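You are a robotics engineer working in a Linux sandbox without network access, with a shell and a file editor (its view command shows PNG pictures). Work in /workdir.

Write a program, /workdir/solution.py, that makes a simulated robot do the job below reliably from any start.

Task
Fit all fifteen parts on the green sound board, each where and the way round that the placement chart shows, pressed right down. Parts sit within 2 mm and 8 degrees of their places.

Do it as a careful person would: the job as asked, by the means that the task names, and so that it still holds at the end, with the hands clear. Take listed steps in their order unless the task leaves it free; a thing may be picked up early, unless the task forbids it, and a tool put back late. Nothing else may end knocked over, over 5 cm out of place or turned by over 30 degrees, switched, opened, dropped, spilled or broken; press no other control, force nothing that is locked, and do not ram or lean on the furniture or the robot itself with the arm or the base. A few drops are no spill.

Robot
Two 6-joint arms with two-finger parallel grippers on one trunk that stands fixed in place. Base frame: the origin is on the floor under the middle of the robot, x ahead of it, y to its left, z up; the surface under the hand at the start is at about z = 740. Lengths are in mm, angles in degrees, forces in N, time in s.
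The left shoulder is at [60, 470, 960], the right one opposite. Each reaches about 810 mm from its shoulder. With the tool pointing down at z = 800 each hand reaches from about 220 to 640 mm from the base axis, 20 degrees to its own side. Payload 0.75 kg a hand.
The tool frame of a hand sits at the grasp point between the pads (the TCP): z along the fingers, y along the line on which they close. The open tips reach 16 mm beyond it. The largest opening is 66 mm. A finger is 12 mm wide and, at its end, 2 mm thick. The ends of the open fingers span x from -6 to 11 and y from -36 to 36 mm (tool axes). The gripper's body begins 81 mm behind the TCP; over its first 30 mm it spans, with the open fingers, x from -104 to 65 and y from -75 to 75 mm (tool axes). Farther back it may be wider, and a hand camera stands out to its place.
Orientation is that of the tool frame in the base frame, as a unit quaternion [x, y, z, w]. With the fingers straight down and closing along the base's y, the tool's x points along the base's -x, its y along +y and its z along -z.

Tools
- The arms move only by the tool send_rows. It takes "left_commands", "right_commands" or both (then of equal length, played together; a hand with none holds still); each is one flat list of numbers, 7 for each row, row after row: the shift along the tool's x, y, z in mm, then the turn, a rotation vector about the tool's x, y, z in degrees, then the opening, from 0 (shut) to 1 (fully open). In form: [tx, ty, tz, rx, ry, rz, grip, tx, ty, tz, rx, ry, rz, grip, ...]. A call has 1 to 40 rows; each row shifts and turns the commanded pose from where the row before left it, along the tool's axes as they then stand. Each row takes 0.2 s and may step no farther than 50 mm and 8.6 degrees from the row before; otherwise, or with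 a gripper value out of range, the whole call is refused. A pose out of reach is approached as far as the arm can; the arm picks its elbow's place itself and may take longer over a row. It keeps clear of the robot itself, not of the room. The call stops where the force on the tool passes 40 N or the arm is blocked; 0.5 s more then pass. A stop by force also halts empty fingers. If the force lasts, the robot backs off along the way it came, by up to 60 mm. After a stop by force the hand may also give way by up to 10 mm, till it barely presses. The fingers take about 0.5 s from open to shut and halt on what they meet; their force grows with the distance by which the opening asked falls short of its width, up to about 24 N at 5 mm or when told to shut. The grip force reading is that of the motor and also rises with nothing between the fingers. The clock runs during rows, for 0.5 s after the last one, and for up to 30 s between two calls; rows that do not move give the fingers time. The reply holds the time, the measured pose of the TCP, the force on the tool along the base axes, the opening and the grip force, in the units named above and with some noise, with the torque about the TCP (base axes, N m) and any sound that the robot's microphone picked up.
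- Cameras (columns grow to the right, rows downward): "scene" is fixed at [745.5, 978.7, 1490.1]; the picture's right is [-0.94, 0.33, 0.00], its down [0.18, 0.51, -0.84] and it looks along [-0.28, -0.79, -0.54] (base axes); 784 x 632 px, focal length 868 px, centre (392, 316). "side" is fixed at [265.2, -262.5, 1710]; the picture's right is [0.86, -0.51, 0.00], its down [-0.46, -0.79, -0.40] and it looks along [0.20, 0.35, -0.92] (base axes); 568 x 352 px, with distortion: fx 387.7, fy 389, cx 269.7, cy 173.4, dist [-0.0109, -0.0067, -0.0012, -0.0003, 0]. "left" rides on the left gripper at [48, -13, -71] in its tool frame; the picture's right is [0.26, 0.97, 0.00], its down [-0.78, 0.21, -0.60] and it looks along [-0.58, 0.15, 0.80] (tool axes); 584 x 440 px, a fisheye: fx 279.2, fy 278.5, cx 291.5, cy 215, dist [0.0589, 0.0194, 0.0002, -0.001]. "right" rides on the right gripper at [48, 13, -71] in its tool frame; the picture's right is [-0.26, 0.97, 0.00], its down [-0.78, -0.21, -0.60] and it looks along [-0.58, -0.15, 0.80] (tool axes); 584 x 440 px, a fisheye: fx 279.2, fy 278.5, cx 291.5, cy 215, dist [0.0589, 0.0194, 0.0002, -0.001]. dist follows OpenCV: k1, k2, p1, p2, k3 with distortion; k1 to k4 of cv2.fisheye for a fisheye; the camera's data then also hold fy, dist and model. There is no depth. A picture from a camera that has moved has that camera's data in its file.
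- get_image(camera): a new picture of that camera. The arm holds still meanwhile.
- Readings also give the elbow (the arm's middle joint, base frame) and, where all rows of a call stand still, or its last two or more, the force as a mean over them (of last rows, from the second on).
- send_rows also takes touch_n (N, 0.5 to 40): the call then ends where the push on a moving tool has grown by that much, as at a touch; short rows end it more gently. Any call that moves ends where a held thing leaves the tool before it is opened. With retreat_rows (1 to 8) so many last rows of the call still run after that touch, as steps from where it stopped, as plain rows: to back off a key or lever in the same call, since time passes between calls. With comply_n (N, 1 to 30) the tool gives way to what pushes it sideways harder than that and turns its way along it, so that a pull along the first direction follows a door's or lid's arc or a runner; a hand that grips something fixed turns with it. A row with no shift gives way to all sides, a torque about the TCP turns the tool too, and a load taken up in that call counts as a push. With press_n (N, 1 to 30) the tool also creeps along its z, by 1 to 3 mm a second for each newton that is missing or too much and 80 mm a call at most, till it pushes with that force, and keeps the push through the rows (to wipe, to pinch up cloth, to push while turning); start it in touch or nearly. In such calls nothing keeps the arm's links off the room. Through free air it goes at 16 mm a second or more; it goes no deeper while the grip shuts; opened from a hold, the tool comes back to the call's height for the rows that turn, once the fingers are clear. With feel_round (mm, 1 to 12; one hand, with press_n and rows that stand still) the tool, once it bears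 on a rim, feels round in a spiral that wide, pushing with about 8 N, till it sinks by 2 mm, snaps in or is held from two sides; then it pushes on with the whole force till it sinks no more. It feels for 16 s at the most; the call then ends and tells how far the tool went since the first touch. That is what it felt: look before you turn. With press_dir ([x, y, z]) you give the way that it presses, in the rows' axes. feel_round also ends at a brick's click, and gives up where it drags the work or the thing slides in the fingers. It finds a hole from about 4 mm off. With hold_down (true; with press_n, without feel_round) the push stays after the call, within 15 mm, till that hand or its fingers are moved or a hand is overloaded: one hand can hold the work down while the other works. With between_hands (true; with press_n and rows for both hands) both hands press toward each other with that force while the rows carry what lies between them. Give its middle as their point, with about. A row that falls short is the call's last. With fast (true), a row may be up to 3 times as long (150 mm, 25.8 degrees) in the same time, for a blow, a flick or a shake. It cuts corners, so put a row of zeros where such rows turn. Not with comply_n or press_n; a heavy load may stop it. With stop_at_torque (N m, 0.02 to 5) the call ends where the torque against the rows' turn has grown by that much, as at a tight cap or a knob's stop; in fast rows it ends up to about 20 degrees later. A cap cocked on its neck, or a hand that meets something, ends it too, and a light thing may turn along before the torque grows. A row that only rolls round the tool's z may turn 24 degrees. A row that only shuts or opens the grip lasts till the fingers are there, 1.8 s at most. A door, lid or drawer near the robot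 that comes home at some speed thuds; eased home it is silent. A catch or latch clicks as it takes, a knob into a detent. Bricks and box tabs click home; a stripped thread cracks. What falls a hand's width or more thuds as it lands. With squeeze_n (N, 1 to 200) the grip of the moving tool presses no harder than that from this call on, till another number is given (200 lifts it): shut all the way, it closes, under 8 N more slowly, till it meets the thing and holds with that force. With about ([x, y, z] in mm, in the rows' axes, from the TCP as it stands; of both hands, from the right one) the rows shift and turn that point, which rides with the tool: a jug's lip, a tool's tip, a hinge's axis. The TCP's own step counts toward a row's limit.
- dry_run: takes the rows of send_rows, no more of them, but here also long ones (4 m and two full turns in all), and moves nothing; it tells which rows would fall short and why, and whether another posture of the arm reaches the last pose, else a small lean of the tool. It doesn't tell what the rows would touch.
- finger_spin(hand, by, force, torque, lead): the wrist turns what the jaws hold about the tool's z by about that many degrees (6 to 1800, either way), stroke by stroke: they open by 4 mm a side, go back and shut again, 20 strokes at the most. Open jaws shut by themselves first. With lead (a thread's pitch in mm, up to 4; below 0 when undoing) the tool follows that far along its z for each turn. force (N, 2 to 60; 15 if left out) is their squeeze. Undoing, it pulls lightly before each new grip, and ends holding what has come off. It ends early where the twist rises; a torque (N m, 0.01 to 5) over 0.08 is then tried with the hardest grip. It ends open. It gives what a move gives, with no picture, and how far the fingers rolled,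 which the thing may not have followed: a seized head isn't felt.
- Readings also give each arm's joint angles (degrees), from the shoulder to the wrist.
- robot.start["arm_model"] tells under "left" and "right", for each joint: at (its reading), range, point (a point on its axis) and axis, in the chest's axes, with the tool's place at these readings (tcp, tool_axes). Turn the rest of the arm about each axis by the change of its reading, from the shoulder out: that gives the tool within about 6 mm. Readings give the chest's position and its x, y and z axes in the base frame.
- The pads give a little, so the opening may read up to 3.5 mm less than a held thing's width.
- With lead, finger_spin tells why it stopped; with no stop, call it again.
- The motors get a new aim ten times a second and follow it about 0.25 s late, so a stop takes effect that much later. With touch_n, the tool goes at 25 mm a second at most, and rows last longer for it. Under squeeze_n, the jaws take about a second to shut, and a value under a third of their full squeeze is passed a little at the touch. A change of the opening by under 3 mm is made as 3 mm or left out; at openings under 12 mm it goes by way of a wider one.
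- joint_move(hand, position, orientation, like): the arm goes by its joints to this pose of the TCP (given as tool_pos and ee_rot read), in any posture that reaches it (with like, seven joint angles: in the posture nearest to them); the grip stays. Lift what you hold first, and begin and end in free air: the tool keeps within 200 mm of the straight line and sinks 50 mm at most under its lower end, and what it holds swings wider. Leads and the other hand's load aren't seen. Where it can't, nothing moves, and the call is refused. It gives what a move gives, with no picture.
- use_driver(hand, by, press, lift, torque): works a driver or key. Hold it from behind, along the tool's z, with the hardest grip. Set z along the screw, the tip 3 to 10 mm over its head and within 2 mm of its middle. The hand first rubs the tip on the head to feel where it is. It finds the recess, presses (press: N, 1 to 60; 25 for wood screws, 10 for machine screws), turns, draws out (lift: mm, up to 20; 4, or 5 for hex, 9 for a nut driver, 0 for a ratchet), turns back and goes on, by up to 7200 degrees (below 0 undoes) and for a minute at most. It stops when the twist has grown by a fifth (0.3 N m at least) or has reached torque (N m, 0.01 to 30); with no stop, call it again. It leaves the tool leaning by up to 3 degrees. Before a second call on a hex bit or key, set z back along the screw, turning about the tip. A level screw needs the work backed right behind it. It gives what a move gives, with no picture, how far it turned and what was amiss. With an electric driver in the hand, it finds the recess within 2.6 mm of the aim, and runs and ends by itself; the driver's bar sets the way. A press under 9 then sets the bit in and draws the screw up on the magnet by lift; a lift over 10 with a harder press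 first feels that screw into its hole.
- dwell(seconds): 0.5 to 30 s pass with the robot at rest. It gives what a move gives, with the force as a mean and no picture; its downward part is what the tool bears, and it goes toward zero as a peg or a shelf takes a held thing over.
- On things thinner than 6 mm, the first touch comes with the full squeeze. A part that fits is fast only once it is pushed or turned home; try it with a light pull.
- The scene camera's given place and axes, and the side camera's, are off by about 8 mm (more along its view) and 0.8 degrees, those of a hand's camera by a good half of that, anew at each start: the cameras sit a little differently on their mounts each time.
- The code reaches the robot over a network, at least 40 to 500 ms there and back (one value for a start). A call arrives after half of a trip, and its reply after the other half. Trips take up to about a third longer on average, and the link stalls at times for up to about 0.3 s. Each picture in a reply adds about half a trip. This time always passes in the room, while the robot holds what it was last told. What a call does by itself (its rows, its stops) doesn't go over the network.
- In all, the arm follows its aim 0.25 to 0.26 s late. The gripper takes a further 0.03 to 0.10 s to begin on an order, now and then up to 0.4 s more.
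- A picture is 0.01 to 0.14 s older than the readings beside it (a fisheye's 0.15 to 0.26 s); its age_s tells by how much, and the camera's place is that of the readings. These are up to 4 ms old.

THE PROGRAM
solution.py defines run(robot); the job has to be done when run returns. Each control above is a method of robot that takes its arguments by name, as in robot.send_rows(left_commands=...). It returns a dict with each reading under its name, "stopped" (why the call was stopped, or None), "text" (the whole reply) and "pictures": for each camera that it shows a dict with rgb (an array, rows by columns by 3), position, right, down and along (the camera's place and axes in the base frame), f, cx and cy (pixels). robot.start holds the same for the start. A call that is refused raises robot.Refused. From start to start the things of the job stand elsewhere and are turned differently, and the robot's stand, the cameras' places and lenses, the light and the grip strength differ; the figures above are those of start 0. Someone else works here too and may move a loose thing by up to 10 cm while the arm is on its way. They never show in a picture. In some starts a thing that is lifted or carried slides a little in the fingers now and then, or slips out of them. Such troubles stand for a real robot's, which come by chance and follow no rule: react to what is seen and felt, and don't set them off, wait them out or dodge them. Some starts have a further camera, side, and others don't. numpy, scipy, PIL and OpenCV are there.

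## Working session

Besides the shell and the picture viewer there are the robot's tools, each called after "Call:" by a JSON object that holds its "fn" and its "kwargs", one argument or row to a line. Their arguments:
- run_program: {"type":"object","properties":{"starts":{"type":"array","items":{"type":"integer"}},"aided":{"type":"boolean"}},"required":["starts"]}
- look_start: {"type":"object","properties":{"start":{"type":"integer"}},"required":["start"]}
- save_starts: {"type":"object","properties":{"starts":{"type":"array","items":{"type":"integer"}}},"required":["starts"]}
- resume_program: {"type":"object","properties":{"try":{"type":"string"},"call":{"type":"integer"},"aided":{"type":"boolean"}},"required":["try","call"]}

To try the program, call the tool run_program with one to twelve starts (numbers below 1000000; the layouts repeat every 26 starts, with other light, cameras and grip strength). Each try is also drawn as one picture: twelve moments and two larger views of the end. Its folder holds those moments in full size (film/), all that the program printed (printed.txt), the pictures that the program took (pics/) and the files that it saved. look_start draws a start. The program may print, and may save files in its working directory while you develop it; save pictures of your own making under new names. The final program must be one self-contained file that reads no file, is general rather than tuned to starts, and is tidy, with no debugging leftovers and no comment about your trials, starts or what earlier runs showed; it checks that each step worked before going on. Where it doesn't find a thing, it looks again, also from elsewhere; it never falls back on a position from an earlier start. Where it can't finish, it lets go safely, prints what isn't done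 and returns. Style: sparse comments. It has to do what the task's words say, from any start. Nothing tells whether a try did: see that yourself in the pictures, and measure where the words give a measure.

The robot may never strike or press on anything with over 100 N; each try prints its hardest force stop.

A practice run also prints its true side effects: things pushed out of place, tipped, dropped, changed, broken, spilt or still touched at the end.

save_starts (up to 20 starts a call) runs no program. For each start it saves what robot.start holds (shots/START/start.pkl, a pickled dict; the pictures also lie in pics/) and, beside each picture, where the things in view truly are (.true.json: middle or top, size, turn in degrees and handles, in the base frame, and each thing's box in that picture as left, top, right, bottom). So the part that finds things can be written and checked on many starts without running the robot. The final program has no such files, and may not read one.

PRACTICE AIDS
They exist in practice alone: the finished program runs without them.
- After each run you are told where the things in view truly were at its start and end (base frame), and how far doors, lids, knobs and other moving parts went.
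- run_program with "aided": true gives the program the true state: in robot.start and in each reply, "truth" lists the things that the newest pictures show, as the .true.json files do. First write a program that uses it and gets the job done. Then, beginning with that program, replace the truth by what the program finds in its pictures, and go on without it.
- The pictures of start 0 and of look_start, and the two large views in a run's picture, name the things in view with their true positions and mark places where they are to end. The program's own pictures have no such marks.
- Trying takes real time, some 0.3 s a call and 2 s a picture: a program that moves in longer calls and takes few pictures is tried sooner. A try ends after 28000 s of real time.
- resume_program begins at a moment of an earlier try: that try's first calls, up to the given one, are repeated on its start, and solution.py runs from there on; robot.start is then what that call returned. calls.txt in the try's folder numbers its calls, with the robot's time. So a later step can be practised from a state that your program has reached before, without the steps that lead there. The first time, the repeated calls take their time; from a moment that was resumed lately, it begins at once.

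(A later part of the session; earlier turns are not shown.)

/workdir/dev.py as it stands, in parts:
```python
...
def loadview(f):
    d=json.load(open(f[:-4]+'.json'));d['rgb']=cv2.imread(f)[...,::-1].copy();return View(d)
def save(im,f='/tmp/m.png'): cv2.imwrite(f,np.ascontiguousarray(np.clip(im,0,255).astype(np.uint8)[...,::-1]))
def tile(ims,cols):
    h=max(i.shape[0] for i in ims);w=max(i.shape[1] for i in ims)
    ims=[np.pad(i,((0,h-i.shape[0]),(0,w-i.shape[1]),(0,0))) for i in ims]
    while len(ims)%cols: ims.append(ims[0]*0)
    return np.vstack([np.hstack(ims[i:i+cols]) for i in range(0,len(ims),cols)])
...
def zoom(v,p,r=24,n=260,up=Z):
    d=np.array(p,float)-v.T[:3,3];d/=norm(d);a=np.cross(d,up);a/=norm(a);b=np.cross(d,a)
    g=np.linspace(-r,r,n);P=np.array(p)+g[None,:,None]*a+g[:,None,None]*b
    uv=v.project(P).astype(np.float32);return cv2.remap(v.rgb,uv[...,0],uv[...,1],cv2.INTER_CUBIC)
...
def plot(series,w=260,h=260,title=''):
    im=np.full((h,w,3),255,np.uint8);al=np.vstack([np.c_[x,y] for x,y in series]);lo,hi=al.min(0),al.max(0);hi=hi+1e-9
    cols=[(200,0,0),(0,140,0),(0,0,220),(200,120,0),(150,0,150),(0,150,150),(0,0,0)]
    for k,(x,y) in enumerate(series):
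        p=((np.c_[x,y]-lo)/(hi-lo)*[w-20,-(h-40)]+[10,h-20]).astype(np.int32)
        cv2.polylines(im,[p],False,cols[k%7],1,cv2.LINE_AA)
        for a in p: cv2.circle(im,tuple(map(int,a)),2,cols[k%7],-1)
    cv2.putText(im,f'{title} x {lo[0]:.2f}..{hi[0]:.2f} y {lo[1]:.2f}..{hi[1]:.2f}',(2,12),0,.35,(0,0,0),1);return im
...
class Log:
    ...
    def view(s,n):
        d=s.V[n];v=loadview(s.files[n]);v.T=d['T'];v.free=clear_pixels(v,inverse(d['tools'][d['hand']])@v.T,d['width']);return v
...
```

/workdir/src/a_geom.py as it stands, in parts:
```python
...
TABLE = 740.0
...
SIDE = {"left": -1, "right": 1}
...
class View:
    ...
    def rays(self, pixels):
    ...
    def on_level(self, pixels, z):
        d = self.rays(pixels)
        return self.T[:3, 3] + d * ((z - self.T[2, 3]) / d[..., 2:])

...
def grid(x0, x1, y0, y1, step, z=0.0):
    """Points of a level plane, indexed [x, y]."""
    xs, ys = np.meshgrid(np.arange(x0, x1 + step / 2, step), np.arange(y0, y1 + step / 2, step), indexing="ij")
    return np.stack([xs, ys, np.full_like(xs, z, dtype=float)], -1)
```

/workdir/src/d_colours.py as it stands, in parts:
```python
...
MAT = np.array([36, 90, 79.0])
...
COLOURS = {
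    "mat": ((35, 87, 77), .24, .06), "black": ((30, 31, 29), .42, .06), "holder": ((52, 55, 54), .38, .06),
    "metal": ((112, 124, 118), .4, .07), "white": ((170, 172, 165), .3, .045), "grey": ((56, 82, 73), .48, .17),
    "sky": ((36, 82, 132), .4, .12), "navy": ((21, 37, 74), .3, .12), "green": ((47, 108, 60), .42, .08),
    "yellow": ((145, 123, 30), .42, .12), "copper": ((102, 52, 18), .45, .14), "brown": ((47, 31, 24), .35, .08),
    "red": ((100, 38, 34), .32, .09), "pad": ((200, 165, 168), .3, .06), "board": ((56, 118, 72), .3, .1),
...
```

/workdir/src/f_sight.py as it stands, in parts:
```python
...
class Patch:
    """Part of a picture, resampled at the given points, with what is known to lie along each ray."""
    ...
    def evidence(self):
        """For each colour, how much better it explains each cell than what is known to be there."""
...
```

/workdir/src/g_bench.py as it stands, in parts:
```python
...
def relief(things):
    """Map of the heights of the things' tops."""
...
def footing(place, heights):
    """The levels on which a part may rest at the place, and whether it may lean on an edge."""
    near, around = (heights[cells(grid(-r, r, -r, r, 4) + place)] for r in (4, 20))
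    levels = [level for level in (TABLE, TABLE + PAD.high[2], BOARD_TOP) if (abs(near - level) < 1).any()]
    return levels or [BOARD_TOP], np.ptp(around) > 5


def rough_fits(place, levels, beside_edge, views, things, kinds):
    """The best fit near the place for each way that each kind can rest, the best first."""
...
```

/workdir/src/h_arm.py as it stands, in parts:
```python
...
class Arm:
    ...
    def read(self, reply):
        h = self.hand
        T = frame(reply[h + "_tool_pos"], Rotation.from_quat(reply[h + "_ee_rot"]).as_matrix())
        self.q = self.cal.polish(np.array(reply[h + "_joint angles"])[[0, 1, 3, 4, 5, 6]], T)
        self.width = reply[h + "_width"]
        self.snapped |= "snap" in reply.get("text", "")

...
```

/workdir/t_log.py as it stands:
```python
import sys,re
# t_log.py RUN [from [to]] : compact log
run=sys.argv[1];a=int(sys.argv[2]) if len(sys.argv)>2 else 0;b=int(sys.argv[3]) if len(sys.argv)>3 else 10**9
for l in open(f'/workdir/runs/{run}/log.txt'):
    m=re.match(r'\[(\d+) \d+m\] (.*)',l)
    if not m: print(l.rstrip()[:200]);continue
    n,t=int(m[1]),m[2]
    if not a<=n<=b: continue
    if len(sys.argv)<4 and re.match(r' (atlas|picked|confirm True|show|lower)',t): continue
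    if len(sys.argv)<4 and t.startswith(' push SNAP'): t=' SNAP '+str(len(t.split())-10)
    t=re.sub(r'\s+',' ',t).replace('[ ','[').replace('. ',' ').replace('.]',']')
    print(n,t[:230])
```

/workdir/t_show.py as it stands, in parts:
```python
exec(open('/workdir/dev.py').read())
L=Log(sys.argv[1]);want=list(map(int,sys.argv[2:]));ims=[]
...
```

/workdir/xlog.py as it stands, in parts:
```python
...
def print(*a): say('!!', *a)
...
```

```bash
cd /workdir && for s in 40; do echo == $s; python t_log.py 038_start$s | grep -v "cal \|confirm False" | cut -c1-170; done
```

```text
== 40
149 survey {'voice module': 1} 3 [[-289.0, -230.0]]
173 survey {} 3 [[-339.0, -494.0], [-319.0, -396.0], [-321.0, -504.0], [-343.0, -450.0]]
173 C1 via left cost 4.3 lean 45 open 25 at [-219 169 -5] tilt 90 roll 90 yaw -140
200 C1 via right cost 2.3 lean 45 open 27 at [-209 -21 4] tilt 180 roll -90 yaw 60
209 inspect [-212 -19 4] ('large cap', 'tilt 180 roll 5 yaw 74') (28451, 4359, 'large cap', 3) [4.6, 3.1, 2.5]
209 C1 via right cost 2.4 lean 45 open 26 at [-211 -20 4] tilt 180 roll 5 yaw 74
234 C1 FIT left cost 0.4 lean 45 open 26 at [-209 -22 -3] tilt 90 roll -25 yaw 75
243 inspect [-205 -24 -3] ('large cap', 'tilt 90 roll -56 yaw 77') (39391, 1858, 'large cap', 3) [4.0, 2.8, 3.6]
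243 C1 FIT left cost 0.6 lean 45 open 27 at [-206 -26 -3] tilt 90 roll -56 yaw 77
284  SNAP 12
286 C2 via right cost 13.2 lean 30 open 42 at [103 -183 -5] tilt 90 roll 102 yaw -90
320 C2 via left cost 4.8 lean 45 open 26 at [-210 -17 -5] tilt 90 roll 102 yaw -15
357 C2 via left cost 2.7 lean 45 open 27 at [-208 -22 4] tilt 180 roll -90 yaw 15
385 C2 FIT right cost 0.7 lean 38 open 27 at [-208 -17 -5] tilt 90 roll 45 yaw -90
430  push no -0.3 -0.5 -0.5 -0.5 -0.6 -0.8 -0.8 -0.9 (2)-0.8 (4)-0.6 (-2)-0.4 (-4)-0.4 F 8.5 xy [-0.3 -0.3] q2 65
468  SNAP 29
470 L1 via right cost 3.3 lean 23 open 22 at [-199 -124 -6] tilt 90 roll 90 yaw 59
492 L1 FIT left cost 0.6 lean 38 open 22 at [-206 -21 -6] tilt 90 roll 105 yaw 165
532  SNAP 9
534 BZ1 FIT right cost 0.2 lean 38 open 24 at [-213 109 -4] tilt 0 roll -130 yaw -40
598  push no -0.2 -0.4 -0.4 -0.4 -0.6 -0.5 -0.4 0.0 (2)0.7 0.7 0.7 0.5 (4)1.9 2.2 3.9 4.0 4.4 4.9 5.0 5.6 5.6 5.5 5.6 5.5 (5.2)5.4 5.4 (2.8)5.6 5.6 (6.4)5.5 5.5 (1.6)5.8 
606 inspect [-3 -34 3] None None [4.3]
606 !! the buzzer did not stay in its holes
631 inspect [69 -214 4] ('voice module', 'tilt 0 roll -178 yaw 1') (16971, 14317, 'voice module', 3) [1.5, 1.9, 3.0]
638 inspect [-359 -182 -8] None (781, 781, 'amplifier', 3) [0.2, -4.8, -2.9]
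638 survey {'buzzer': 1} 3 []
638 U1 via right cost 8.2 lean 14 open 43 at [-22 -300 -7] tilt 105 roll 180 yaw 34
675 U1 via left cost 5.3 lean 23 open 31 at [-207 -16 -7] tilt 105 roll 180 yaw -105
702 U1 via right cost 3.2 lean 52 open 31 at [-268 -10 3] tilt 180 roll -90 yaw 90
711 inspect [-269 -5 3] ('amplifier', 'tilt 180 roll 56 yaw 91') (23772, 3496, 'amplifier', 3) [2.5, 2.0, 3.0]
711 U1 via right cost 3.2 lean 52 open 31 at [-270 -10 3] tilt 180 roll 56 yaw 91
740 U1 FIT left cost 1.2 lean 45 open 31 at [-208 -23 -7] tilt 90 roll -0 yaw 90
788  push no -2.1 -2.2 -2.1 -2.1 -2.1 -2.0 -2.0 (1.2)-2.0 (-1.2)-1.9 (2.4)-1.8 (-2.4)-2.0 F 8.5 xy [-0.7 -0 ] q2 63
814  push no -2.1 -2.2 -2.1 -2.1 -2.2 -2.0 -2.0 (1.2)-1.9 (-1.2)-1.9 (2.4)-1.9 (-2.4)-1.7 F 8.5 xy [-0.3 -1 ] q2 63
841  SNAP 9
843 U2 FIT right cost 0.4 lean 45 open 33 at [66 -215 8] tilt 0 roll -178 yaw 1
852 inspect [66 -215 8] ('voice module', 'tilt 0 roll 177 yaw 1') (18039, 14495, 'voice module', 3) [1.8, 2.0, 2.9]
852 U2 FIT right cost 0.4 lean 45 open 33 at [66 -215 8] tilt 0 roll 177 yaw 1
894  SNAP 12
896 K1 via left cost 5.4 lean 30 open 36 at [25 119 -6] tilt 90 roll 0 yaw 48
917 K1 FIT left cost 0.3 lean 45 open 26 at [-210 -23 -6] tilt 90 roll -0 yaw 75
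955  SNAP 8
957 C3 via right cost 4.6 lean 41 open 18 at [-6 -124 -6] tilt 90 roll -13 yaw -35
986 C3 FIT left cost 1.5 lean 38 open 20 at [-208 -23 -6] tilt 90 roll -13 yaw 75
1026  push no -0.4 -0.5 -0.5 -0.4 -0.4 -0.4 -0.4 (2)-0.5 (4)-0.5 (-2)-0.3 (-4)-0.4 F 8.5 xy [-0.7 1.6] q2 60
1072  push no -0.3 -0.1 -0.1 -0.0 -0.1 -0.0 -0.0 (2)0.0 (4)-0.0 (-2)-0.2 (-4)0.3 (-6)0.4 (-8)0.5 (-10)0.6 (6)1.5 1.5 1.5 1.6 (8)1.4 (10)1.5 (0)1.9 1.9 2.2 2.3 2.3 2.4 2.5
1081 inspect [-4 -0 7] ('small cap', 'tilt 90 roll -12 yaw -19') (8248, 2195, 'small cap', 3) [3.5, 1.7, -0.1]
1081 C3 via right cost 5.2 lean 50 open 35 at [-6 3 7] tilt 90 roll -12 yaw -19
1091 inspect [-6 3 7] ('small cap', 'tilt 90 roll -11 yaw -20') (8478, 1421, 'small cap', 3) [3.3, 1.7, 0.1]
1091 C3 via left cost 5.8 lean 45 open 17 at [-5 3 7] tilt 90 roll -11 yaw -20
1121 C3 via left cost 2.3 lean 52 open 20 at [-207 -21 -0] tilt 180 roll -90 yaw -15
1142 C3 FIT right cost 0.2 lean 45 open 20 at [-209 -17 -7] tilt 90 roll 15 yaw -90
1151 inspect [-209 -12 -7] ('small cap', 'tilt 90 roll 11 yaw -90') (18798, 4525, 'small cap', 3) [3.8, 2.0, 3.2]
1151 C3 FIT right cost 0.4 lean 45 open 20 at [-209 -16 -8] tilt 90 roll 11 yaw -90
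1209  SNAP 22
1211 C4 via left cost 3.2 lean 18 open 20 at [-149 140 -7] tilt 90 roll 91 yaw 172
1234 C4 FIT right cost 1.2 lean 45 open 20 at [-205 -20 -7] tilt 90 roll 91 yaw 180
1279  SNAP 14
1281 J2 via left cost 4.6 lean 38 open 23 at [-259 79 -8] tilt 90 roll -180 yaw -164
1311 J2 via right cost 2.5 lean 45 open 23 at [-208 -21 -2] tilt 180 roll -90 yaw 105
1335 J2 FIT left cost 0.3 lean 45 open 23 at [-207 -23 -8] tilt 90 roll -0 yaw 90
1381  SNAP 12
1383 J1 via right cost 7.4 lean 20 open 23 at [-87 -128 -9] tilt 90 roll 90 yaw -69
1414 J1 via left cost 4.9 lean 52 open 23 at [-210 -16 -9] tilt 90 roll 90 yaw -30
1446 J1 via right cost 2.6 lean 38 open 23 at [-208 -22 -4] tilt 180 roll -90 yaw 0
1472 J1 FIT left cost 0.3 lean 52 open 23 at [-207 -23 -9] tilt 90 roll -90 yaw 90
1517  SNAP 12
1519 J3 via left cost 5.2 lean 38 open 23 at [-210 70 -8] tilt 90 roll -180 yaw 55
1542 J3 via right cost 2.6 lean 45 open 23 at [-209 11 -2] tilt 180 roll -90 yaw 90
1553 inspect [-209 11 -2] ('terminal', 'tilt 90 roll -90 yaw -178') (13079, 896, 'terminal', 4) [1.2, 1.5, 1.3]
1553 J3 FIT left cost 1.1 lean 38 open 19 at [-206 12 -6] tilt 90 roll -90 yaw -178
1572 !! the terminal cannot be fitted as it is held: laying it aside
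1593 J3 FIT right cost 0.6 lean 52 open 19 at [-208 13 -6] tilt 90 roll 90 yaw -90
1602 inspect [-208 13 -6] ('terminal', 'tilt 90 roll 90 yaw -89') (11378, 1149, 'terminal', 3) [1.3, 1.6, 2.2]
1602 J3 FIT right cost 0.6 lean 52 open 19 at [-208 13 -6] tilt 90 roll 90 yaw -89
1645  push no -0.4 -0.4 -0.4 -0.4 -0.5 -0.6 -0.6 -0.8 (1.2)-0.5 (-1.2)-0.5 (2.4)-0.5 (-2.4)-1.0 F 8.5 xy [-0.8 -0.3] q2 60
1687  push no -0.8 -0.5 -0.5 -0.3 0.6 0.7 2.1 2.3 2.5 3.8 3.8 3.8 3.9 3.9 3.8 3.8 3.7 3.8 3.8 (1.2)3.8 3.8 (-1.2)3.7 3.7 (2.4)3.7 3.7 (-2.4)3.5 3.5 F 14 xy [-0 0.8] q2 63
1688 !! the right arm stopped: stopped in row 5 (right hand): the force on the tool passed its limit at 40 N (the readings are from after the stop); the commanded pose is
1689 !! the right arm stopped: stopped in row 6 (right hand): the force on the tool passed its limit at 40 N (the readings are from after the stop); the commanded pose is
1709 survey {'buzzer': 1, 'terminal': 1} 3 [[51.0, -74.0], [-241.0, 226.0], [-257.0, 208.0]]
1709 C5 via right cost 2.4 lean 0 open 26 at [-145 -127 -10] tilt 90 roll 0 yaw -13
1730 C5 FIT right cost 0.4 lean 45 open 26 at [-205 -0 -10] tilt 90 roll -0 yaw 180
1787  SNAP 22
1789 VR1 via left cost 2.2 lean 35 open 22 at [-120 -4 -7] tilt 93 roll 0 yaw -9
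1811 VR1 FIT right cost 0.1 lean 48 open 22 at [-248 24 -7] tilt 93 roll -0 yaw -90
1820 inspect [-249 30 -7] ('volume', 'tilt 93 roll -0 yaw -90') (21956, 2249, 'volume', 3) [4.6, 3.8, 1.7]
1820 VR1 FIT right cost 0.1 lean 48 open 22 at [-250 26 -7] tilt 93 roll -0 yaw -90
1883  push no -1.7 -1.8 -0.8 -0.8 -1.0 0.9 3.5 3.7 3.7 3.7 3.7 3.7 3.7 3.7 3.6 3.6 3.6 3.6 (1.2)3.5 3.6 (-1.2)3.5 3.5 (2.4)3.4 3.5 (-2.4)3.7 3.7 F 14 xy [0.4 -1.2] q2 52
1922  SNAP 18
1948 inspect [-357 -376 -8] None None [4.2, 2.4, 2.7]
1954 inspect [-341 -450 -8] None (8440, 9, 'buzzer', 3) [-2.0, -3.7, -4.1]
1961 inspect [-359 190 -8] None (15405, 32, 'buzzer', 3) [-2.1, -1.6, -4.1]
1961 survey {'buzzer': 1, 'terminal': 1} 3 [[-41.0, -36.0], [-345.0, 410.0]]
1986 inspect [-359 406 -8] None (1874, 180, 'buzzer', 3) [-2.3, -4.1, -3.7]
1990 short ["right hand out of reach, approached as far as the arm can: row 20 (row 20: the arm would meet the robot's body; short by 4.0 mm and 1.0 degrees)"]
1993 inspect [-359 -486 -8] None (-5526, -5526, 'buzzer', 3) [-1.5, -3.3, -4.8]
1993 survey {'buzzer': 1, 'terminal': 1} 3 [[-41.0, -34.0], [-359.0, 406.0], [-337.0, 412.0]]
2004 !! Not fitted: T1 (transformer), BZ1 (buzzer), J3 (terminal)
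2004 end; seated 12
```

```bash
cd /workdir && for s in 48 41 27 47; do echo == $s; python t_log.py 038_start$s | grep  "!!\|push no\|short\|heard\|PRESS\|stands\|J1" | cut -c1-170; done; echo; grep -o "^\[[0-9]* [0-9]*m\]" runs/038_start26/log.txt | awk 'NR%25==0' | tr '\n' ' '; python t_log.py 038_start26 | grep "!!\|short\|heard" | cut -c1-150;  python t_log.py 038_start26 | tail -12 | cut -c1-150
```

```text
== 48
202 !! a place could not be looked at
937 J1 via right cost 2.7 lean 45 open 23 at [149 -306 -9] tilt 90 roll 90 yaw -36
968 J1 FIT right cost 0.3 lean 52 open 23 at [-160 103 -9] tilt 90 roll 90 yaw 150
993 !! the jack cannot be fitted as it is held: laying it aside
1008 J1 via left cost 4.9 lean 45 open 23 at [-172 169 -9] tilt 90 roll -90 yaw -90
1030 J1 via left cost 2.5 lean 38 open 18 at [-173 167 -4] tilt 180 roll -90 yaw -105
1056 J1 FIT right cost 0.2 lean 52 open 18 at [-174 169 -6] tilt 90 roll -0 yaw -90
1373 !! the right arm stopped: stopped in row 1 (right hand): the force on the tool passed its limit at 40 N (the readings are from after the stop); the commanded pose is
1509 !! All fifteen parts are fitted.
== 41
308  push no -0.8 -0.7 -0.5 -0.4 -0.5 -0.5 -0.5 (1.2)-0.5 (-1.2)0.5 0.6 0.6 0.8 (2.4)3.2 3.3 3.5 3.5 3.5 3.6 3.6 3.7 3.7 3.7 (3.6)3.8 3.8 (1.2)4.1 4.1 (4.8)4.0 4.0 (0)4.2
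316 !! the transformer cannot be fitted as it is held: laying it aside
390  push no -3.6 -3.7 -3.2 -3.2 -3.1 -3.1 -2.6 (1.2)-2.5 (-1.2)-2.4 (2.4)-2.3 (-2.4)-2.0 (0)-2.2 -2.3 -2.3 -2.1 -2.1 -2.0 -1.9 -1.9 (1.2)-1.9 -1.8 (-1.2)-1.6 -1.6 (2.4)-
458  push no -0.3 -0.3 -0.2 -0.2 -0.1 -0.1 -0.1 (2)-0.2 (4)0.1 (-2)-0.2 (-4)-0.2 F 8.5 xy [1.4 2.6] q2 51
536  push no -1.2 -1.2 -0.7 -0.7 -0.7 -0.7 -0.7 -0.7 (2)-0.6 (4)-0.6 (-2)-0.5 (-4)-0.8 F 8.5 xy [-0.4 0.1] q2 44
795 !! the right arm stopped: stopped in row 1 (right hand): the force on the tool passed its limit at 40 N (the readings are from after the stop); the commanded pose is 
1146 J1 via right cost 4.1 lean 14 open 27 at [13 -324 -9] tilt 90 roll 90 yaw -98
1175 J1 FIT right cost 0.4 lean 52 open 23 at [-166 -65 -9] tilt 90 roll 90 yaw -75
1455 !! All fifteen parts are fitted.
== 27
654 !! the fingers missed the buzzer
730 !! the buzzer cannot be fitted as it is held: laying it aside
983 J1 FIT right cost 0.5 lean 45 open 23 at [-153 -236 -9] tilt 90 roll 90 yaw -91
1213 !! All fifteen parts are fitted.
== 47
222 J1 FIT right cost 0.7 lean 38 open 23 at [-136 -90 -9] tilt 90 roll 90 yaw -50
1358 !! All fifteen parts are fitted.

[262 23m] [405 29m] [519 35m] [674 42m] [794 47m] [924 52m] [1057 59m] [1182 65m] [1318 72m] [1508 83m] [1684 93m] [1911 105m] [2062 114m] [2219 122m] [2467 132m] [2678 141m] 324 !! the buzzer cannot be fitted as it is held: laying it aside
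635 !! the fingers missed the amplifier
991 !! the small cap cannot be fitted as it is held: laying it aside
991 !! there is no place to rest the small cap
1198 !! the fingers did not get down round the terminal
1514 !! the pins of J2 did not find their holes: laying it aside
1891 !! the pins of J2 did not find their holes: laying it aside
2162 !! the pins of J2 did not find their holes: laying it aside
2556 !! the pins of J2 did not find their holes: laying it aside
2844 !! the terminal cannot be fitted as it is held: laying it aside
2631  push no -0.5 -0.6 -0.6 -0.6 -0.7 -0.5 -0.6 -0.8 (1.2)-0.4 (-1.2)-0.9 (2.4)0.3 0.4 0.6 0.7 (-2.4)-0.1 (0)0.4 0.4 0.5 0.6 0.7 0.9 1.2 1.3 (1.2)1.4
2669  push no 1.3 1.3 1.3 1.3 1.4 1.4 1.4 1.4 (1.2)1.5 (-1.2)1.2 (2.4)1.3 (-2.4)1.5 (0)1.4 1.4 1.5 1.4 1.5 1.4 1.4 1.5 (1.2)1.5 1.5 (-1.2)1.7 1.7 (2.4
2707  push no -0.9 -0.9 1.5 1.6 1.6 1.8 1.8 1.8 (1.2)1.8 (-1.2)1.8 (2.4)1.6 (-2.4)1.8 (0)1.8 1.8 1.8 1.7 1.7 1.8 1.9 1.8 (1.2)1.8 1.8 (-1.2)1.8 1.8 (2
2753  push no 0.4 0.0 -0.1 -0.6 -0.5 -0.5 -0.3 (1.2)-0.8 (-1.2)1.2 1.9 2.5 2.6 2.7 3.5 3.6 3.6 3.6 3.6 3.7 3.8 3.9 (0)3.9 3.9 (-2.4)4.0 4.0 (1.2)4.3 4
2800  push no 0.1 0.0 0.2 -0.7 -0.3 -1.7 -0.4 -0.4 (1.2)1.1 1.1 1.3 1.7 (-1.2)1.4 (2.4)1.6 (-2.4)1.2 (0)1.3 1.4 1.6 1.8 2.4 2.4 2.8 3.0 3.0 (1.2)2.9 2
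2836  push no -1.4 -1.4 0.2 0.2 0.2 0.2 0.3 (1.2)1.7 1.6 2.3 2.3 2.4 (-1.2)3.0 3.1 3.2 3.3 3.3 3.4 3.4 3.6 3.8 3.8 3.8 3.8 3.8 3.9 3.9 3.9 3.9 3.9 F 1
2844 !! the terminal cannot be fitted as it is held: laying it aside
2853 J2 FIT left cost 0.2 lean 28 open 23 at [-155 20 -6] tilt 50 roll -1 yaw 92
2861 inspect [-155 25 -6] ('terminal', 'tilt 90 roll -0 yaw 92') (18254, 2309, 'terminal', 3) [4.0, 2.6, 3.4]
2861  confirm False [0 0 0 0 0 0] 3.3
2861 stopped early
2861 end; seated 11
```

```bash
cd /workdir && cat src/d_colours.py src/e_shapes.py; sed -n 1,40p src/b_board.py
```

```text
# ---------------------------------------------------------------- colours

MAT = np.array([36, 90, 79.0])
# Usual red, green and blue beside a mat of the above colour; spread of brightness and of hue.
COLOURS = {
    "mat": ((35, 87, 77), .24, .06), "black": ((30, 31, 29), .42, .06), "holder": ((52, 55, 54), .38, .06),
    "metal": ((112, 124, 118), .4, .07), "white": ((170, 172, 165), .3, .045), "grey": ((56, 82, 73), .48, .17),
    "sky": ((36, 82, 132), .4, .12), "navy": ((21, 37, 74), .3, .12), "green": ((47, 108, 60), .42, .08),
    "yellow": ((145, 123, 30), .42, .12), "copper": ((102, 52, 18), .45, .14), "brown": ((47, 31, 24), .35, .08),
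    "red": ((100, 38, 34), .32, .09), "pad": ((200, 165, 168), .3, .06), "board": ((56, 118, 72), .3, .1),
    "brass": ((130, 105, 45), .45, .18), "hand": ((60, 61, 59), .7, .05), "lilac": ((100, 113, 152), .3, .09),
}
MARKINGS = {"mat": (), "holder": (), "pad": ("white",), "board": ("metal", "white"), "brass": ("metal",)}
SHEEN = {"grey": "metal", "black": "holder", "navy": "lilac"}


# ---------------------------------------------------------------- shapes

SLABS = np.array([X, Y, Z, -X, -Y, -Z])


def box(colour, x, y, z):
    """A span is a half width or a pair of ends."""
    low, high = np.array([(-s, s) if np.isscalar(s) else s for s in (x, y, z)], float).T
    return dict(colour=colour, normals=SLABS, offsets=np.r_[high, -low], low=low, high=high, wall=None)


def rod(colour, radius, span, at=(0, 0, 0), axis=2, y_most=np.inf):
    spans = [span if i == axis else (at[i] - radius, at[i] + radius) for i in range(3)]
    spans[1] = (spans[1][0], min(spans[1][1], y_most))
    return dict(box(colour, *spans), wall=(np.array(at, float), np.arange(3) != axis, radius))


def outline(piece):
    corners = np.array(list(itertools.product(*zip(piece["low"], piece["high"]))))
    if not piece["wall"]:
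        return corners
    at, across, radius = piece["wall"]
    rim = np.repeat(corners[[0, -1]], 24, 0)
    angles = np.radians(np.arange(48) * 15)
    rim[:, across] = at[across] + radius * np.c_[np.cos(angles), np.sin(angles)]
    return np.minimum(rim, piece["high"])


class Shape:
    """A union of convex pieces."""

    def __init__(self, *pieces):
        self.pieces = pieces
        self.colours = np.array([list(COLOURS).index(p["colour"]) for p in pieces])
        self.low, self.high = np.min([p["low"] for p in pieces], 0), np.max([p["high"] for p in pieces], 0)
        self.middle, self.radius = (self.low + self.high) / 2, norm(self.high - self.low) / 2
        self.corners = np.array(list(itertools.product(*zip(self.low, self.high))))
        self.hull = np.vstack([outline(piece) for piece in pieces])

    def cast(self, T, eye, rays):
        """For each frame and ray: how far along it the shape is met, and the facet (colour * 8 + face, or -1)."""
        shape, T = T.shape[:-2] + rays.shape[:-1], T.reshape(-1, 4, 4)
        back, rays = T[:, :3, :3].swapaxes(1, 2).astype(np.float32), rays.reshape(-1, 3).T.astype(np.float32)
        eyes, ways, lengths = np.einsum("nij,nj->ni", back, eye - T[:, :3, 3]), back @ rays, (rays * rays).sum(0)
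        d = np.hstack(ways)
        depth, facet = np.full(d.shape[1], np.inf, np.float32), np.full(d.shape[1], -1, np.int16)
        for colour, piece in zip(self.colours, self.pieces):
            to, size = (piece["low"] + piece["high"]) / 2 - eyes, (piece["high"] - piece["low"]) / 2
            beyond = ((to * to).sum(1, keepdims=True) - size @ size).astype(np.float32)
            near = np.flatnonzero((to[:, None].astype(np.float32) @ ways)[:, 0] ** 2 > lengths * beyond)
            r, owner = d[:, near], near // len(lengths) if len(T) > 1 else [0]
            slope = piece["normals"].astype(np.float32) @ r + np.float32(1e-9)
            t = (piece["offsets"] - eyes @ piece["normals"].T).astype(np.float32).T[:, owner] / slope
            enter, leave = np.where(slope < 0, t, -np.inf), np.where(slope > 0, t, np.inf).min(0)
            if piece["wall"]:
                at, across, radius = piece["wall"]
                e, r = (eyes - at).T[across][:, owner], r[across].astype(float)
                a, b = (r * r).sum(0) + 1e-12, (e * r).sum(0)
                root = np.sqrt(np.maximum(b * b - a * ((e * e).sum(0) - radius ** 2), 0))
                enter, leave = np.vstack([enter, (-b - root) / a]), np.minimum(leave, (root - b) / a)
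            first = enter.max(0)
            hit = (first < leave) & (first > 0) & (first < depth[near])
            depth[near[hit]], facet[near[hit]] = first[hit], colour * 8 + enter[:, hit].argmax(0)
        return depth.reshape(shape), facet.reshape(shape)


def part_shape(kind, *pieces):
    return Shape(*pieces, *[rod("metal", .72, (-PIN, 0), at) for at in pin_places(kind)])


def capacitor(kind, colour, r, h):
    return part_shape(kind, rod(colour, r, (0, h)), rod("white", r + .05, (.4, h - .4), y_most=-.785 * r),
                      rod("grey", r * .755, (h, h + .05)), box("white", r * .4, (-.9 * r, -.5 * r), (h, h + .1)))


def finger(side, width):
    """One tapered finger in the tool frame."""
    normals = np.array([[1, 0, .3], [-1, 0, .42], [0, side, .45], [0, -side, -.07], Z, -Z])
    through = np.array([[7.5, 0, 16], [-3.5, 0, 16], [0, side * (width / 2 + 1.5), 16],
                        [0, side * width / 2, 16], [0, 0, 16], [0, 0, -42]])
    normals /= norm(normals, axis=1, keepdims=True)
    y = sorted([side * width / 2, side * (width / 2 + 28)])
    tip = dict(box("hand", 30, y, (-42, 16)), normals=normals, offsets=(normals * through).sum(1))
    return [tip, box("hand", (-31, 29), sorted([side * (width / 2 + 5), side * (width / 2 + 28)]), (-76, -38))]


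def gripper(width):
    return Shape(*finger(1, width), *finger(-1, width), box("hand", 21, 77, (-102, -74)),
                 box("hand", (-41, 31), 22, (-200, -84)), box("hand", (-116, -40), 24, (-143, -94)))


PARTS = {
    "buzzer": part_shape("buzzer", rod("black", 8.5, (0, 12.3)), rod("white", 4.6, (12.3, 12.35))),
    "jack": part_shape("jack", box("black", 7.8, 5.4, (0, 12.9)), rod("metal", 4.5, (-8.5, -7.8), (0, 0, 6.9), 0),
                       rod("black", 3, (-8.55, -7.8), (0, 0, 6.9), 0)),
    "relay": part_shape("relay", box("sky", 7.7, 9.45, (0, 16))),
    "terminal": part_shape("terminal", box("green", 6, 7.95, (0, 15.8)),
                           *[rod("grey", 2.8, (15.8, 16.1), (0, y, 0)) for y in (-4, 4)],
                           *[box("black", (-6.05, -6), (y - 2.4, y + 2.4), (3, 8)) for y in (-4, 4)]),
    "film cap": part_shape("film cap", box("yellow", 4.25, 9.5, (0, 16))),
    "choke": part_shape("choke", rod("holder", 7.5, (0, 3)), rod("copper", 6.7, (3, 14)), rod("holder", 7.5, (14, 17))),
    "volume": part_shape("volume", box("grey", 6.5, 7.45, (0, 8.8)), rod("white", 5.8, (8.8, 21.8))),
    "transformer": part_shape("transformer", box("grey", 4.1, 11, (0, 19.9)), box("yellow", 8.4, 6.1, (-.05, 15.6))),
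    "small cap": capacitor("small cap", "brown", 6.5, 20.8),
    "large cap": capacitor("large cap", "navy", 9, 29.7),
    "voice module": part_shape("voice module", box("black", 3.45, 11.9, (0, 7)), box("red", (-.2, 2.1), 12.9, (7, 26.9)),
                               box("white", (-3.2, -.2), 7.9, (10.5, 22.9))),
    "amplifier": part_shape("amplifier", box("black", (-2.8, 6.9), 12.2, (0, 27.8)), box("black", (-7, -2.8), 8, (0, 12))),
}
ROUND = {"small cap", "large cap", "choke", "buzzer"}
EITHER_WAY = {"relay", "film cap", "transformer", "volume", "choke", "buzzer"}
PAD = Shape(box("pad", 90, 50, (0, 12)))
HOLDER = Shape(box("holder", 76, 104, (-14, -.1)), box("board", 62, 90, (-1, 0)),
               *[box("brass", (x - 4, x + 4), y, (0, 3)) for x in (-24, 18) for y in ((-103, -87), (87, 103))])
LUMP = Shape(rod("black", 13, (-6, 14)))


# ---------------------------------------------------------------- the board
# Board and part frames: x away from the robot, y to the left, z up; the origin is on the board's top.

SLOTS = {
    "U1": ("amplifier", 40, 71), "C1": ("large cap", 40, 37), "C2": ("large cap", 40, 3),
    "T1": ("transformer", 40, -32), "U2": ("voice module", 40, -68),
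    "K1": ("relay", -4, 67), "L1": ("choke", -4, 33), "C3": ("small cap", -4, 0),
    "BZ1": ("buzzer", -4, -34), "C4": ("small cap", -4, -67),
    "J1": ("jack", -47, 69), "J2": ("terminal", -47, 34), "J3": ("terminal", -47, -2),
    "C5": ("film cap", -42, -35), "VR1": ("volume", -42, -68),
}
PITCH = {"amplifier": 18, "large cap": 10, "transformer": 14, "voice module": 18, "relay": 12, "choke": 8,
         "small cap": 6, "buzzer": 10, "jack": 8, "terminal": 8, "film cap": 15, "volume": 10}


def pin_places(kind):
    half = (X if kind == "jack" else Y) * PITCH[kind] / 2
    return np.array([-half, half])


HOLES = np.vstack([pin_places(kind) + [x, y, 0] for kind, x, y in SLOTS.values()])


def spot_board(view):
    """Rough frame of the green board in its dark holder, and how well it matches."""
    step, n = 3, 81
    points = grid(180, 920, -620, 520, step, BOARD_TOP)
    r, g, b = view.sample(points, cv2.blur(view.rgb, (2, 2))).astype(np.float32).transpose(2, 0, 1)
    leafy, green = np.clip((g - b) / (g + 10), 0, .4), np.clip((g - r) / (g + 10), 0, .4)
    offsets = (np.indices((n, n)).transpose(1, 2, 0) - n // 2) * step
    best = (0, None)
    for yaw in range(-30, 31, 3):
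        outside = (abs(offsets @ rz(yaw)[:2, :2]) - [62, 90]).max(-1)
        zones = [outside < 0, (outside >= 0) & (outside < 14), (outside >= 14) & (outside < 25)]
        inner, rim, around = [(m / m.sum()).astype(np.float32) for m in zones]
        score = cv2.matchTemplate(leafy, inner - (rim + around) / 2, cv2.TM_CCORR)
        score += cv2.matchTemplate(green, (inner + around) / 2 - rim, cv2.TM_CCORR)
        i, j = np.unravel_index(score.argmax(), score.shape)
```

```bash
cd /workdir && export OMP_NUM_THREADS=1 && cat > t_v.py <<'EOF'
exec(open('/workdir/dev.py').read())
# t_v.py RUN:n0-n1:x,y,z[:r] ... zoomed views (board-relative place)
ims=[]
for a in sys.argv[1:]:
    p=a.split(':');L=Log(p[0]);n0,n1=map(int,p[1].split('-'));place=L.board[:3,3]+np.array(eval(p[2]));r=float(p[3]) if len(p)>3 else 28
    for n in L.V:
        if n0<=n<=n1:
            v=L.view(n);im=zoom(v,place,r,240,[.02,0,1]);im=((np.clip(im*v.gains*1.1,0,255)/255)**.8*255).astype(np.uint8).copy()
            cv2.putText(im,str(n),(2,12),0,.45,(255,255,0),1);ims.append(im)
save(tile(ims,6))
EOF
python t_v.py 038_start50:273-279:-4,-34,5 038_start50:1308-1314:-42,-68,7 038_start40:600-606:-4,-34,5 038_start40:1690-1700:-47,-2,8:40 ; python t_log.py 038_start50 1254 1314; python t_log.py 038_start50 213 279
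```

```text
1254 VR1 FIT right cost 0.3 lean 41 open 22 at [-151 62 -7] tilt 93 roll -0 yaw 150
1257  confirm True [1 0.1 0 0 0 -0.1] 4.6
1262  lower [-1 -0.4 0.4]
1264  picked width 14.1 14.9 off [-0.5 0.1 0.5 0 -0 0.1]
1271  show [0.7 0.1 -0.7 0.3 2.7 1.4]
1274  atlas [-0.4 -0.3 -0.5 0.2 -0.3 0.2]
1283  lower [1.2 0.9 0.2]
1306  push no -1.3 -1.2 -0.8 0.5 2.7 3.7 4.2 4.5 4.9 5.4 5.4 5.4 5.4 5.5 5.6 6.7 6.9 7.4 7.5 8.4 8.7 9.1 F 14 xy [-2.6 0.5] q2 39
1314 inspect [-42 -68 7] None None [4.6]
1314 !! the volume did not stay in its holes
213 inspect [81 -234 4] ('voice module', 'tilt 0 roll -98 yaw 5') (12351, 9028, 'voice module', 3) [-0.4, 3.3, 1.6]
213 survey {} 3 [[-201.0, -312.0]]
213 BZ1 FIT right cost 2.4 lean 30 open 22 at [11 120 -4] tilt 0 roll 18 yaw 100
215  confirm True [-0.1 -0.2 0 0 0 -1.7] 3.8
224  lower [-0.5 0.4 -0.1]
226  picked width 15.6 17.0 off [-0.7 -0.3 -0.4 -0.1 0.1 -0.3]
233  show [-0.4 0.6 -1.5 -21.1 0.4 -35.7]
236  atlas [-0.1 -0.1 -0.1 0 -0 -0 ]
240  lower [-0.7 -0.2 0 ]
271  push no -0.4 -0.4 -0.3 -0.1 0.1 0.2 0.3 1.2 1.5 (2)3.2 3.9 3.9 4.1 5.4 6.5 6.6 6.6 6.6 6.6 6.6 6.6 6.6 (3.2)6.7 6.7 (0.8)6.6 6.6 (4.4)6.7 6.7 (-0.4)6.6 6.6 F 14 xy [0.8 0 ] q2 54
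279 inspect [-4 -34 3] None None [3.8]
279 !! the buzzer did not stay in its holes
```

View /tmp/m.png

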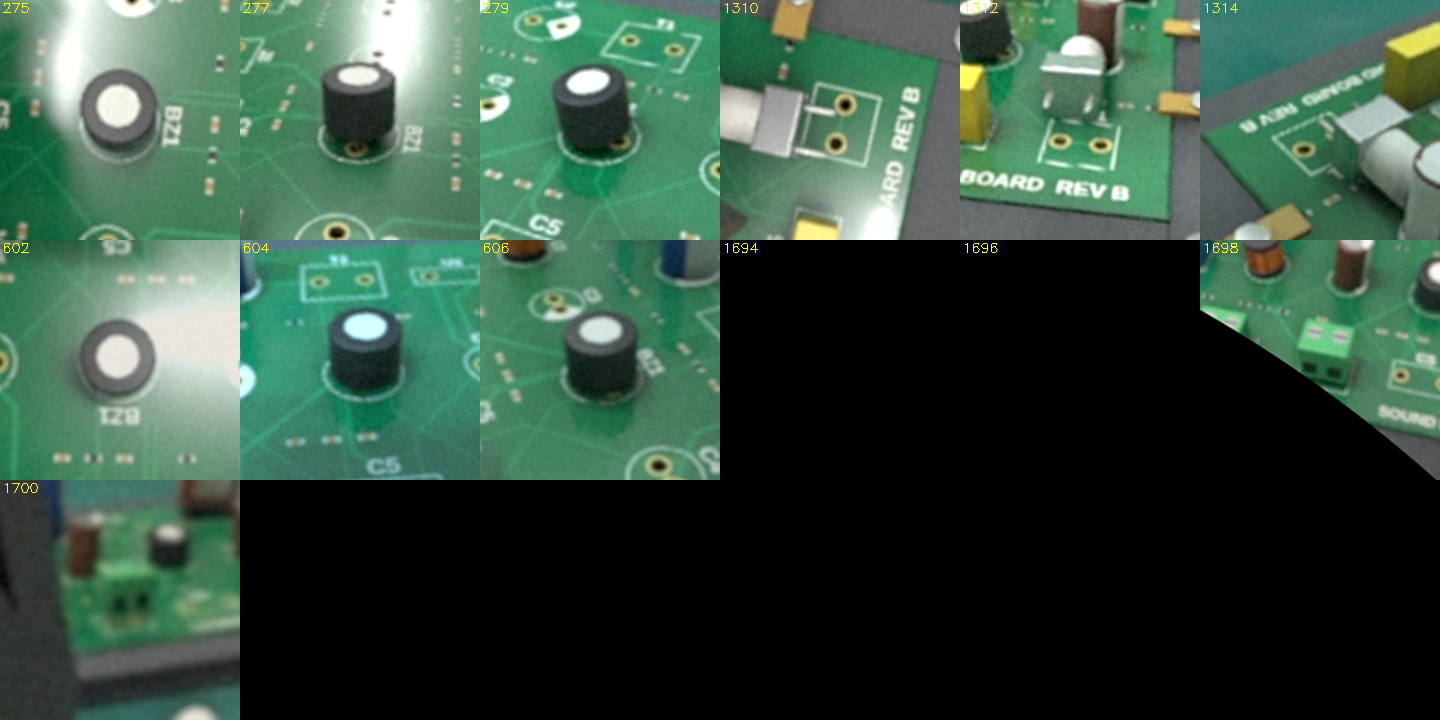

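```bash
cd /workdir && export OMP_NUM_THREADS=1 && cat > t_insp.py <<'EOF'
exec(open('/workdir/dev.py').read())
def case(run,n,k=3):
    L=Log(run);e=[e for e in L.E if e['what']=='inspect' and e['n']==n][0];ns=[m for m in L.V if m<=n][-k:]
    return L,e['place'],[L.view(m) for m in ns],L.things(ns[-1])
if __name__=='__main__':
  for run,n,kind in (('038_start50',279,'buzzer'),('038_start50',1314,'volume'),('038_start40',606,'buzzer'),('038_start50',94,'film cap')):
    L,place,views,things=case(run,n)
    levels,edge=footing(place,relief([t for t in things if t.kind in('holder','pad')]))
    fits=rough_fits(place,levels,edge,views,things,[kind]);print(run,n,levels,edge,[(int(s),(t.centre-place).round().tolist()) for s,t in fits[:3]])
    pts=grid(-33,33,-33,33,1.5)+np.r_[place[:2],np.mean(levels)+8]
    for v in views:
        p=Patch(v,pts,things);print('  valid',p.valid.mean(),v.gains,np.isnan(p.evidence).sum(),p.evidence.max())
EOF
python t_insp.py
```

```text
038_start50 279 [754.0] False [(-46, [0.0, 3.0, 0.0]), (-2086, [0.0, 2.0, 7.0]), (-2862, [0.0, -4.0, 6.0])]
  valid 0.9772839506172839 [0.92 0.92 0.9 ] 0 175.50882
  valid 0.9901234567901235 [1.03 1.05 1.03] 0 101.084015
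  valid 0.9985185185185185 [1.06 1.17 1.2 ] 0 109.53355
038_start50 1314 [754.0] False [(-5448, [7.0, 3.0, 0.0]), (-5635, [7.0, 2.0, -1.0]), (-6952, [10.0, 0.0, 7.0])]
  valid 0.9501234567901234 [1.   0.99 0.98] 0 186.37212
  valid 0.9906172839506173 [1.2  1.23 1.22] 0 112.52403
  valid 0.980246913580247 [0.86 0.96 0.93] 0 110.870636
038_start40 606 [754.0] False [(-3423, [0.0, 0.0, 0.0]), (-6395, [0.0, -5.0, 6.0]), (-6427, [0.0, 0.0, 7.0])]
  valid 0.9837037037037037 [0.82 0.8  0.77] 0 121.50829
  valid 1.0 [0.77 1.03 1.13] 0 113.38414
  valid 0.9980246913580247 [0.75 0.81 0.78] 0 109.21889
038_start50 94 [740.0] False [(-19189, [10.0, -10.0, 6.0]), (-19471, [10.0, -14.0, 4.0]), (-21434, [-10.0, -2.0, -2.0])]
  valid 0.997037037037037 [1.24 1.15 1.1 ] 0 47.889923
  valid 0.997037037037037 [1.06 1.   0.95] 0 28.889132
  valid 0.9812345679012345 [1.16 1.1  1.04] 0 43.985336
```

```bash
cd /workdir && export OMP_NUM_THREADS=1 && cat > /tmp/t.py <<'EOF'
__name__='x';exec(open('/workdir/t_insp.py').read())
ims=[]
for run,n,kind,cols in (('038_start40',606,'buzzer',('black','white')),('038_start50',1314,'volume',('grey','white'))):
    L,place,views,things=case(run,n)
    pts=grid(-33,33,-33,33,.5)+np.r_[place[:2],762]
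    for v in views:
        p=Patch(v,pts,things);ims.append(p.rgb)
        print(p.rgb[60:72,60:72].reshape(-1,3).mean(0),p.rgb[54:58,64:68].reshape(-1,3).mean(0),np.median(p.rgb[p.behind==list(COLOURS).index('board')],0))
        for c in cols+('metal',):
            e=p.evidence[list(COLOURS).index(c)]/p.area;ims.append(np.dstack([np.clip(-e*50,0,255),np.clip(e*40,0,255),0*e]))
save(tile([cv2.resize(i.astype(np.float32),(180,180)) for i in ims],8))
EOF
python /tmp/t.py
```

```text
[207.41 203.88 194.67] [179.54 178.79 172.19] [ 74.45 114.91  86.67]
[34.95 51.35 56.9 ] [12.11 23.86 22.22] [ 36.   113.79  83.51]
[55.22 62.48 62.05] [19.64 27.31 24.15] [44.25 97.3  66.49]
[ 75.2 108.5  74.3] [ 59.38 109.04  76.87] [ 63.   101.87  74.12]
[49.81 84.12 62.86] [32.1  94.32 58.49] [ 57.6  112.19  75.35]
[ 53.58 107.97  76.12] [ 79.45 129.97 100.78] [36.86 91.91 59.48]
```

View /tmp/m.png

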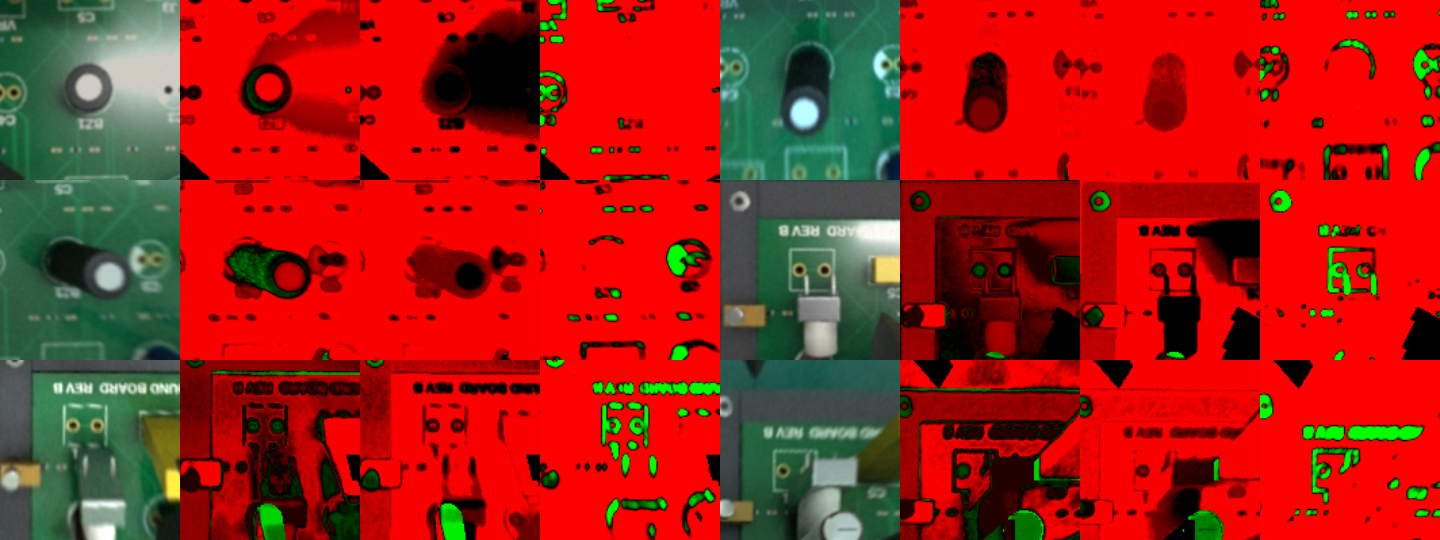

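```bash
cd /workdir && export OMP_NUM_THREADS=1 && cat > /tmp/t.py <<'EOF'
exec(open('/workdir/dev.py').read())
ims=[]
for run in ('038_start40','038_start50','038_start33'):
  L=Log(run)
  for h in SIDE:
    R=[]
    for n in list(L.V)[:170]:
        if L.V[n]['hand']!=h: continue
        v=loadview(L.files[n]);v.T=L.V[n]['T']
        px=np.indices((440,584))[::-1,20:420:6,60:520:6].transpose(1,2,0);P=v.on_level(px,TABLE);c=v.rgb[20:420:6,60:520:6].astype(float)
        B=L.board[:3,3];ok=(v.rays(px)[...,2]<-.3)&(P[...,0]>260)&(P[...,0]<680)&(abs(P[...,1]-B[1])<330)&~((abs(P[...,0]-B[0])<110)&(abs(P[...,1]-B[1])<270))
        r,g,b=c.transpose(2,0,1);ok&=(g>30)&(g>1.3*r)
        if ok.sum()<100: continue
        m=np.median(c[ok],0);G=MAT/m;R.append((n,*G,*v.gains))
    R=np.array(R)
    ims.append(plot([(R[:,0],R[:,1]/R[:,2]),(R[:,0],R[:,3]/R[:,2]),(R[:,0],R[:,2])],480,240,run[-2:]+h))
    ims.append(plot([(R[:,0],R[:,4]/R[:,1]),(R[:,0],R[:,5]/R[:,2]),(R[:,0],R[:,6]/R[:,3])],240,240,'used/true'))
save(tile(ims,4))
EOF
python /tmp/t.py
```

```text
(no output)
```

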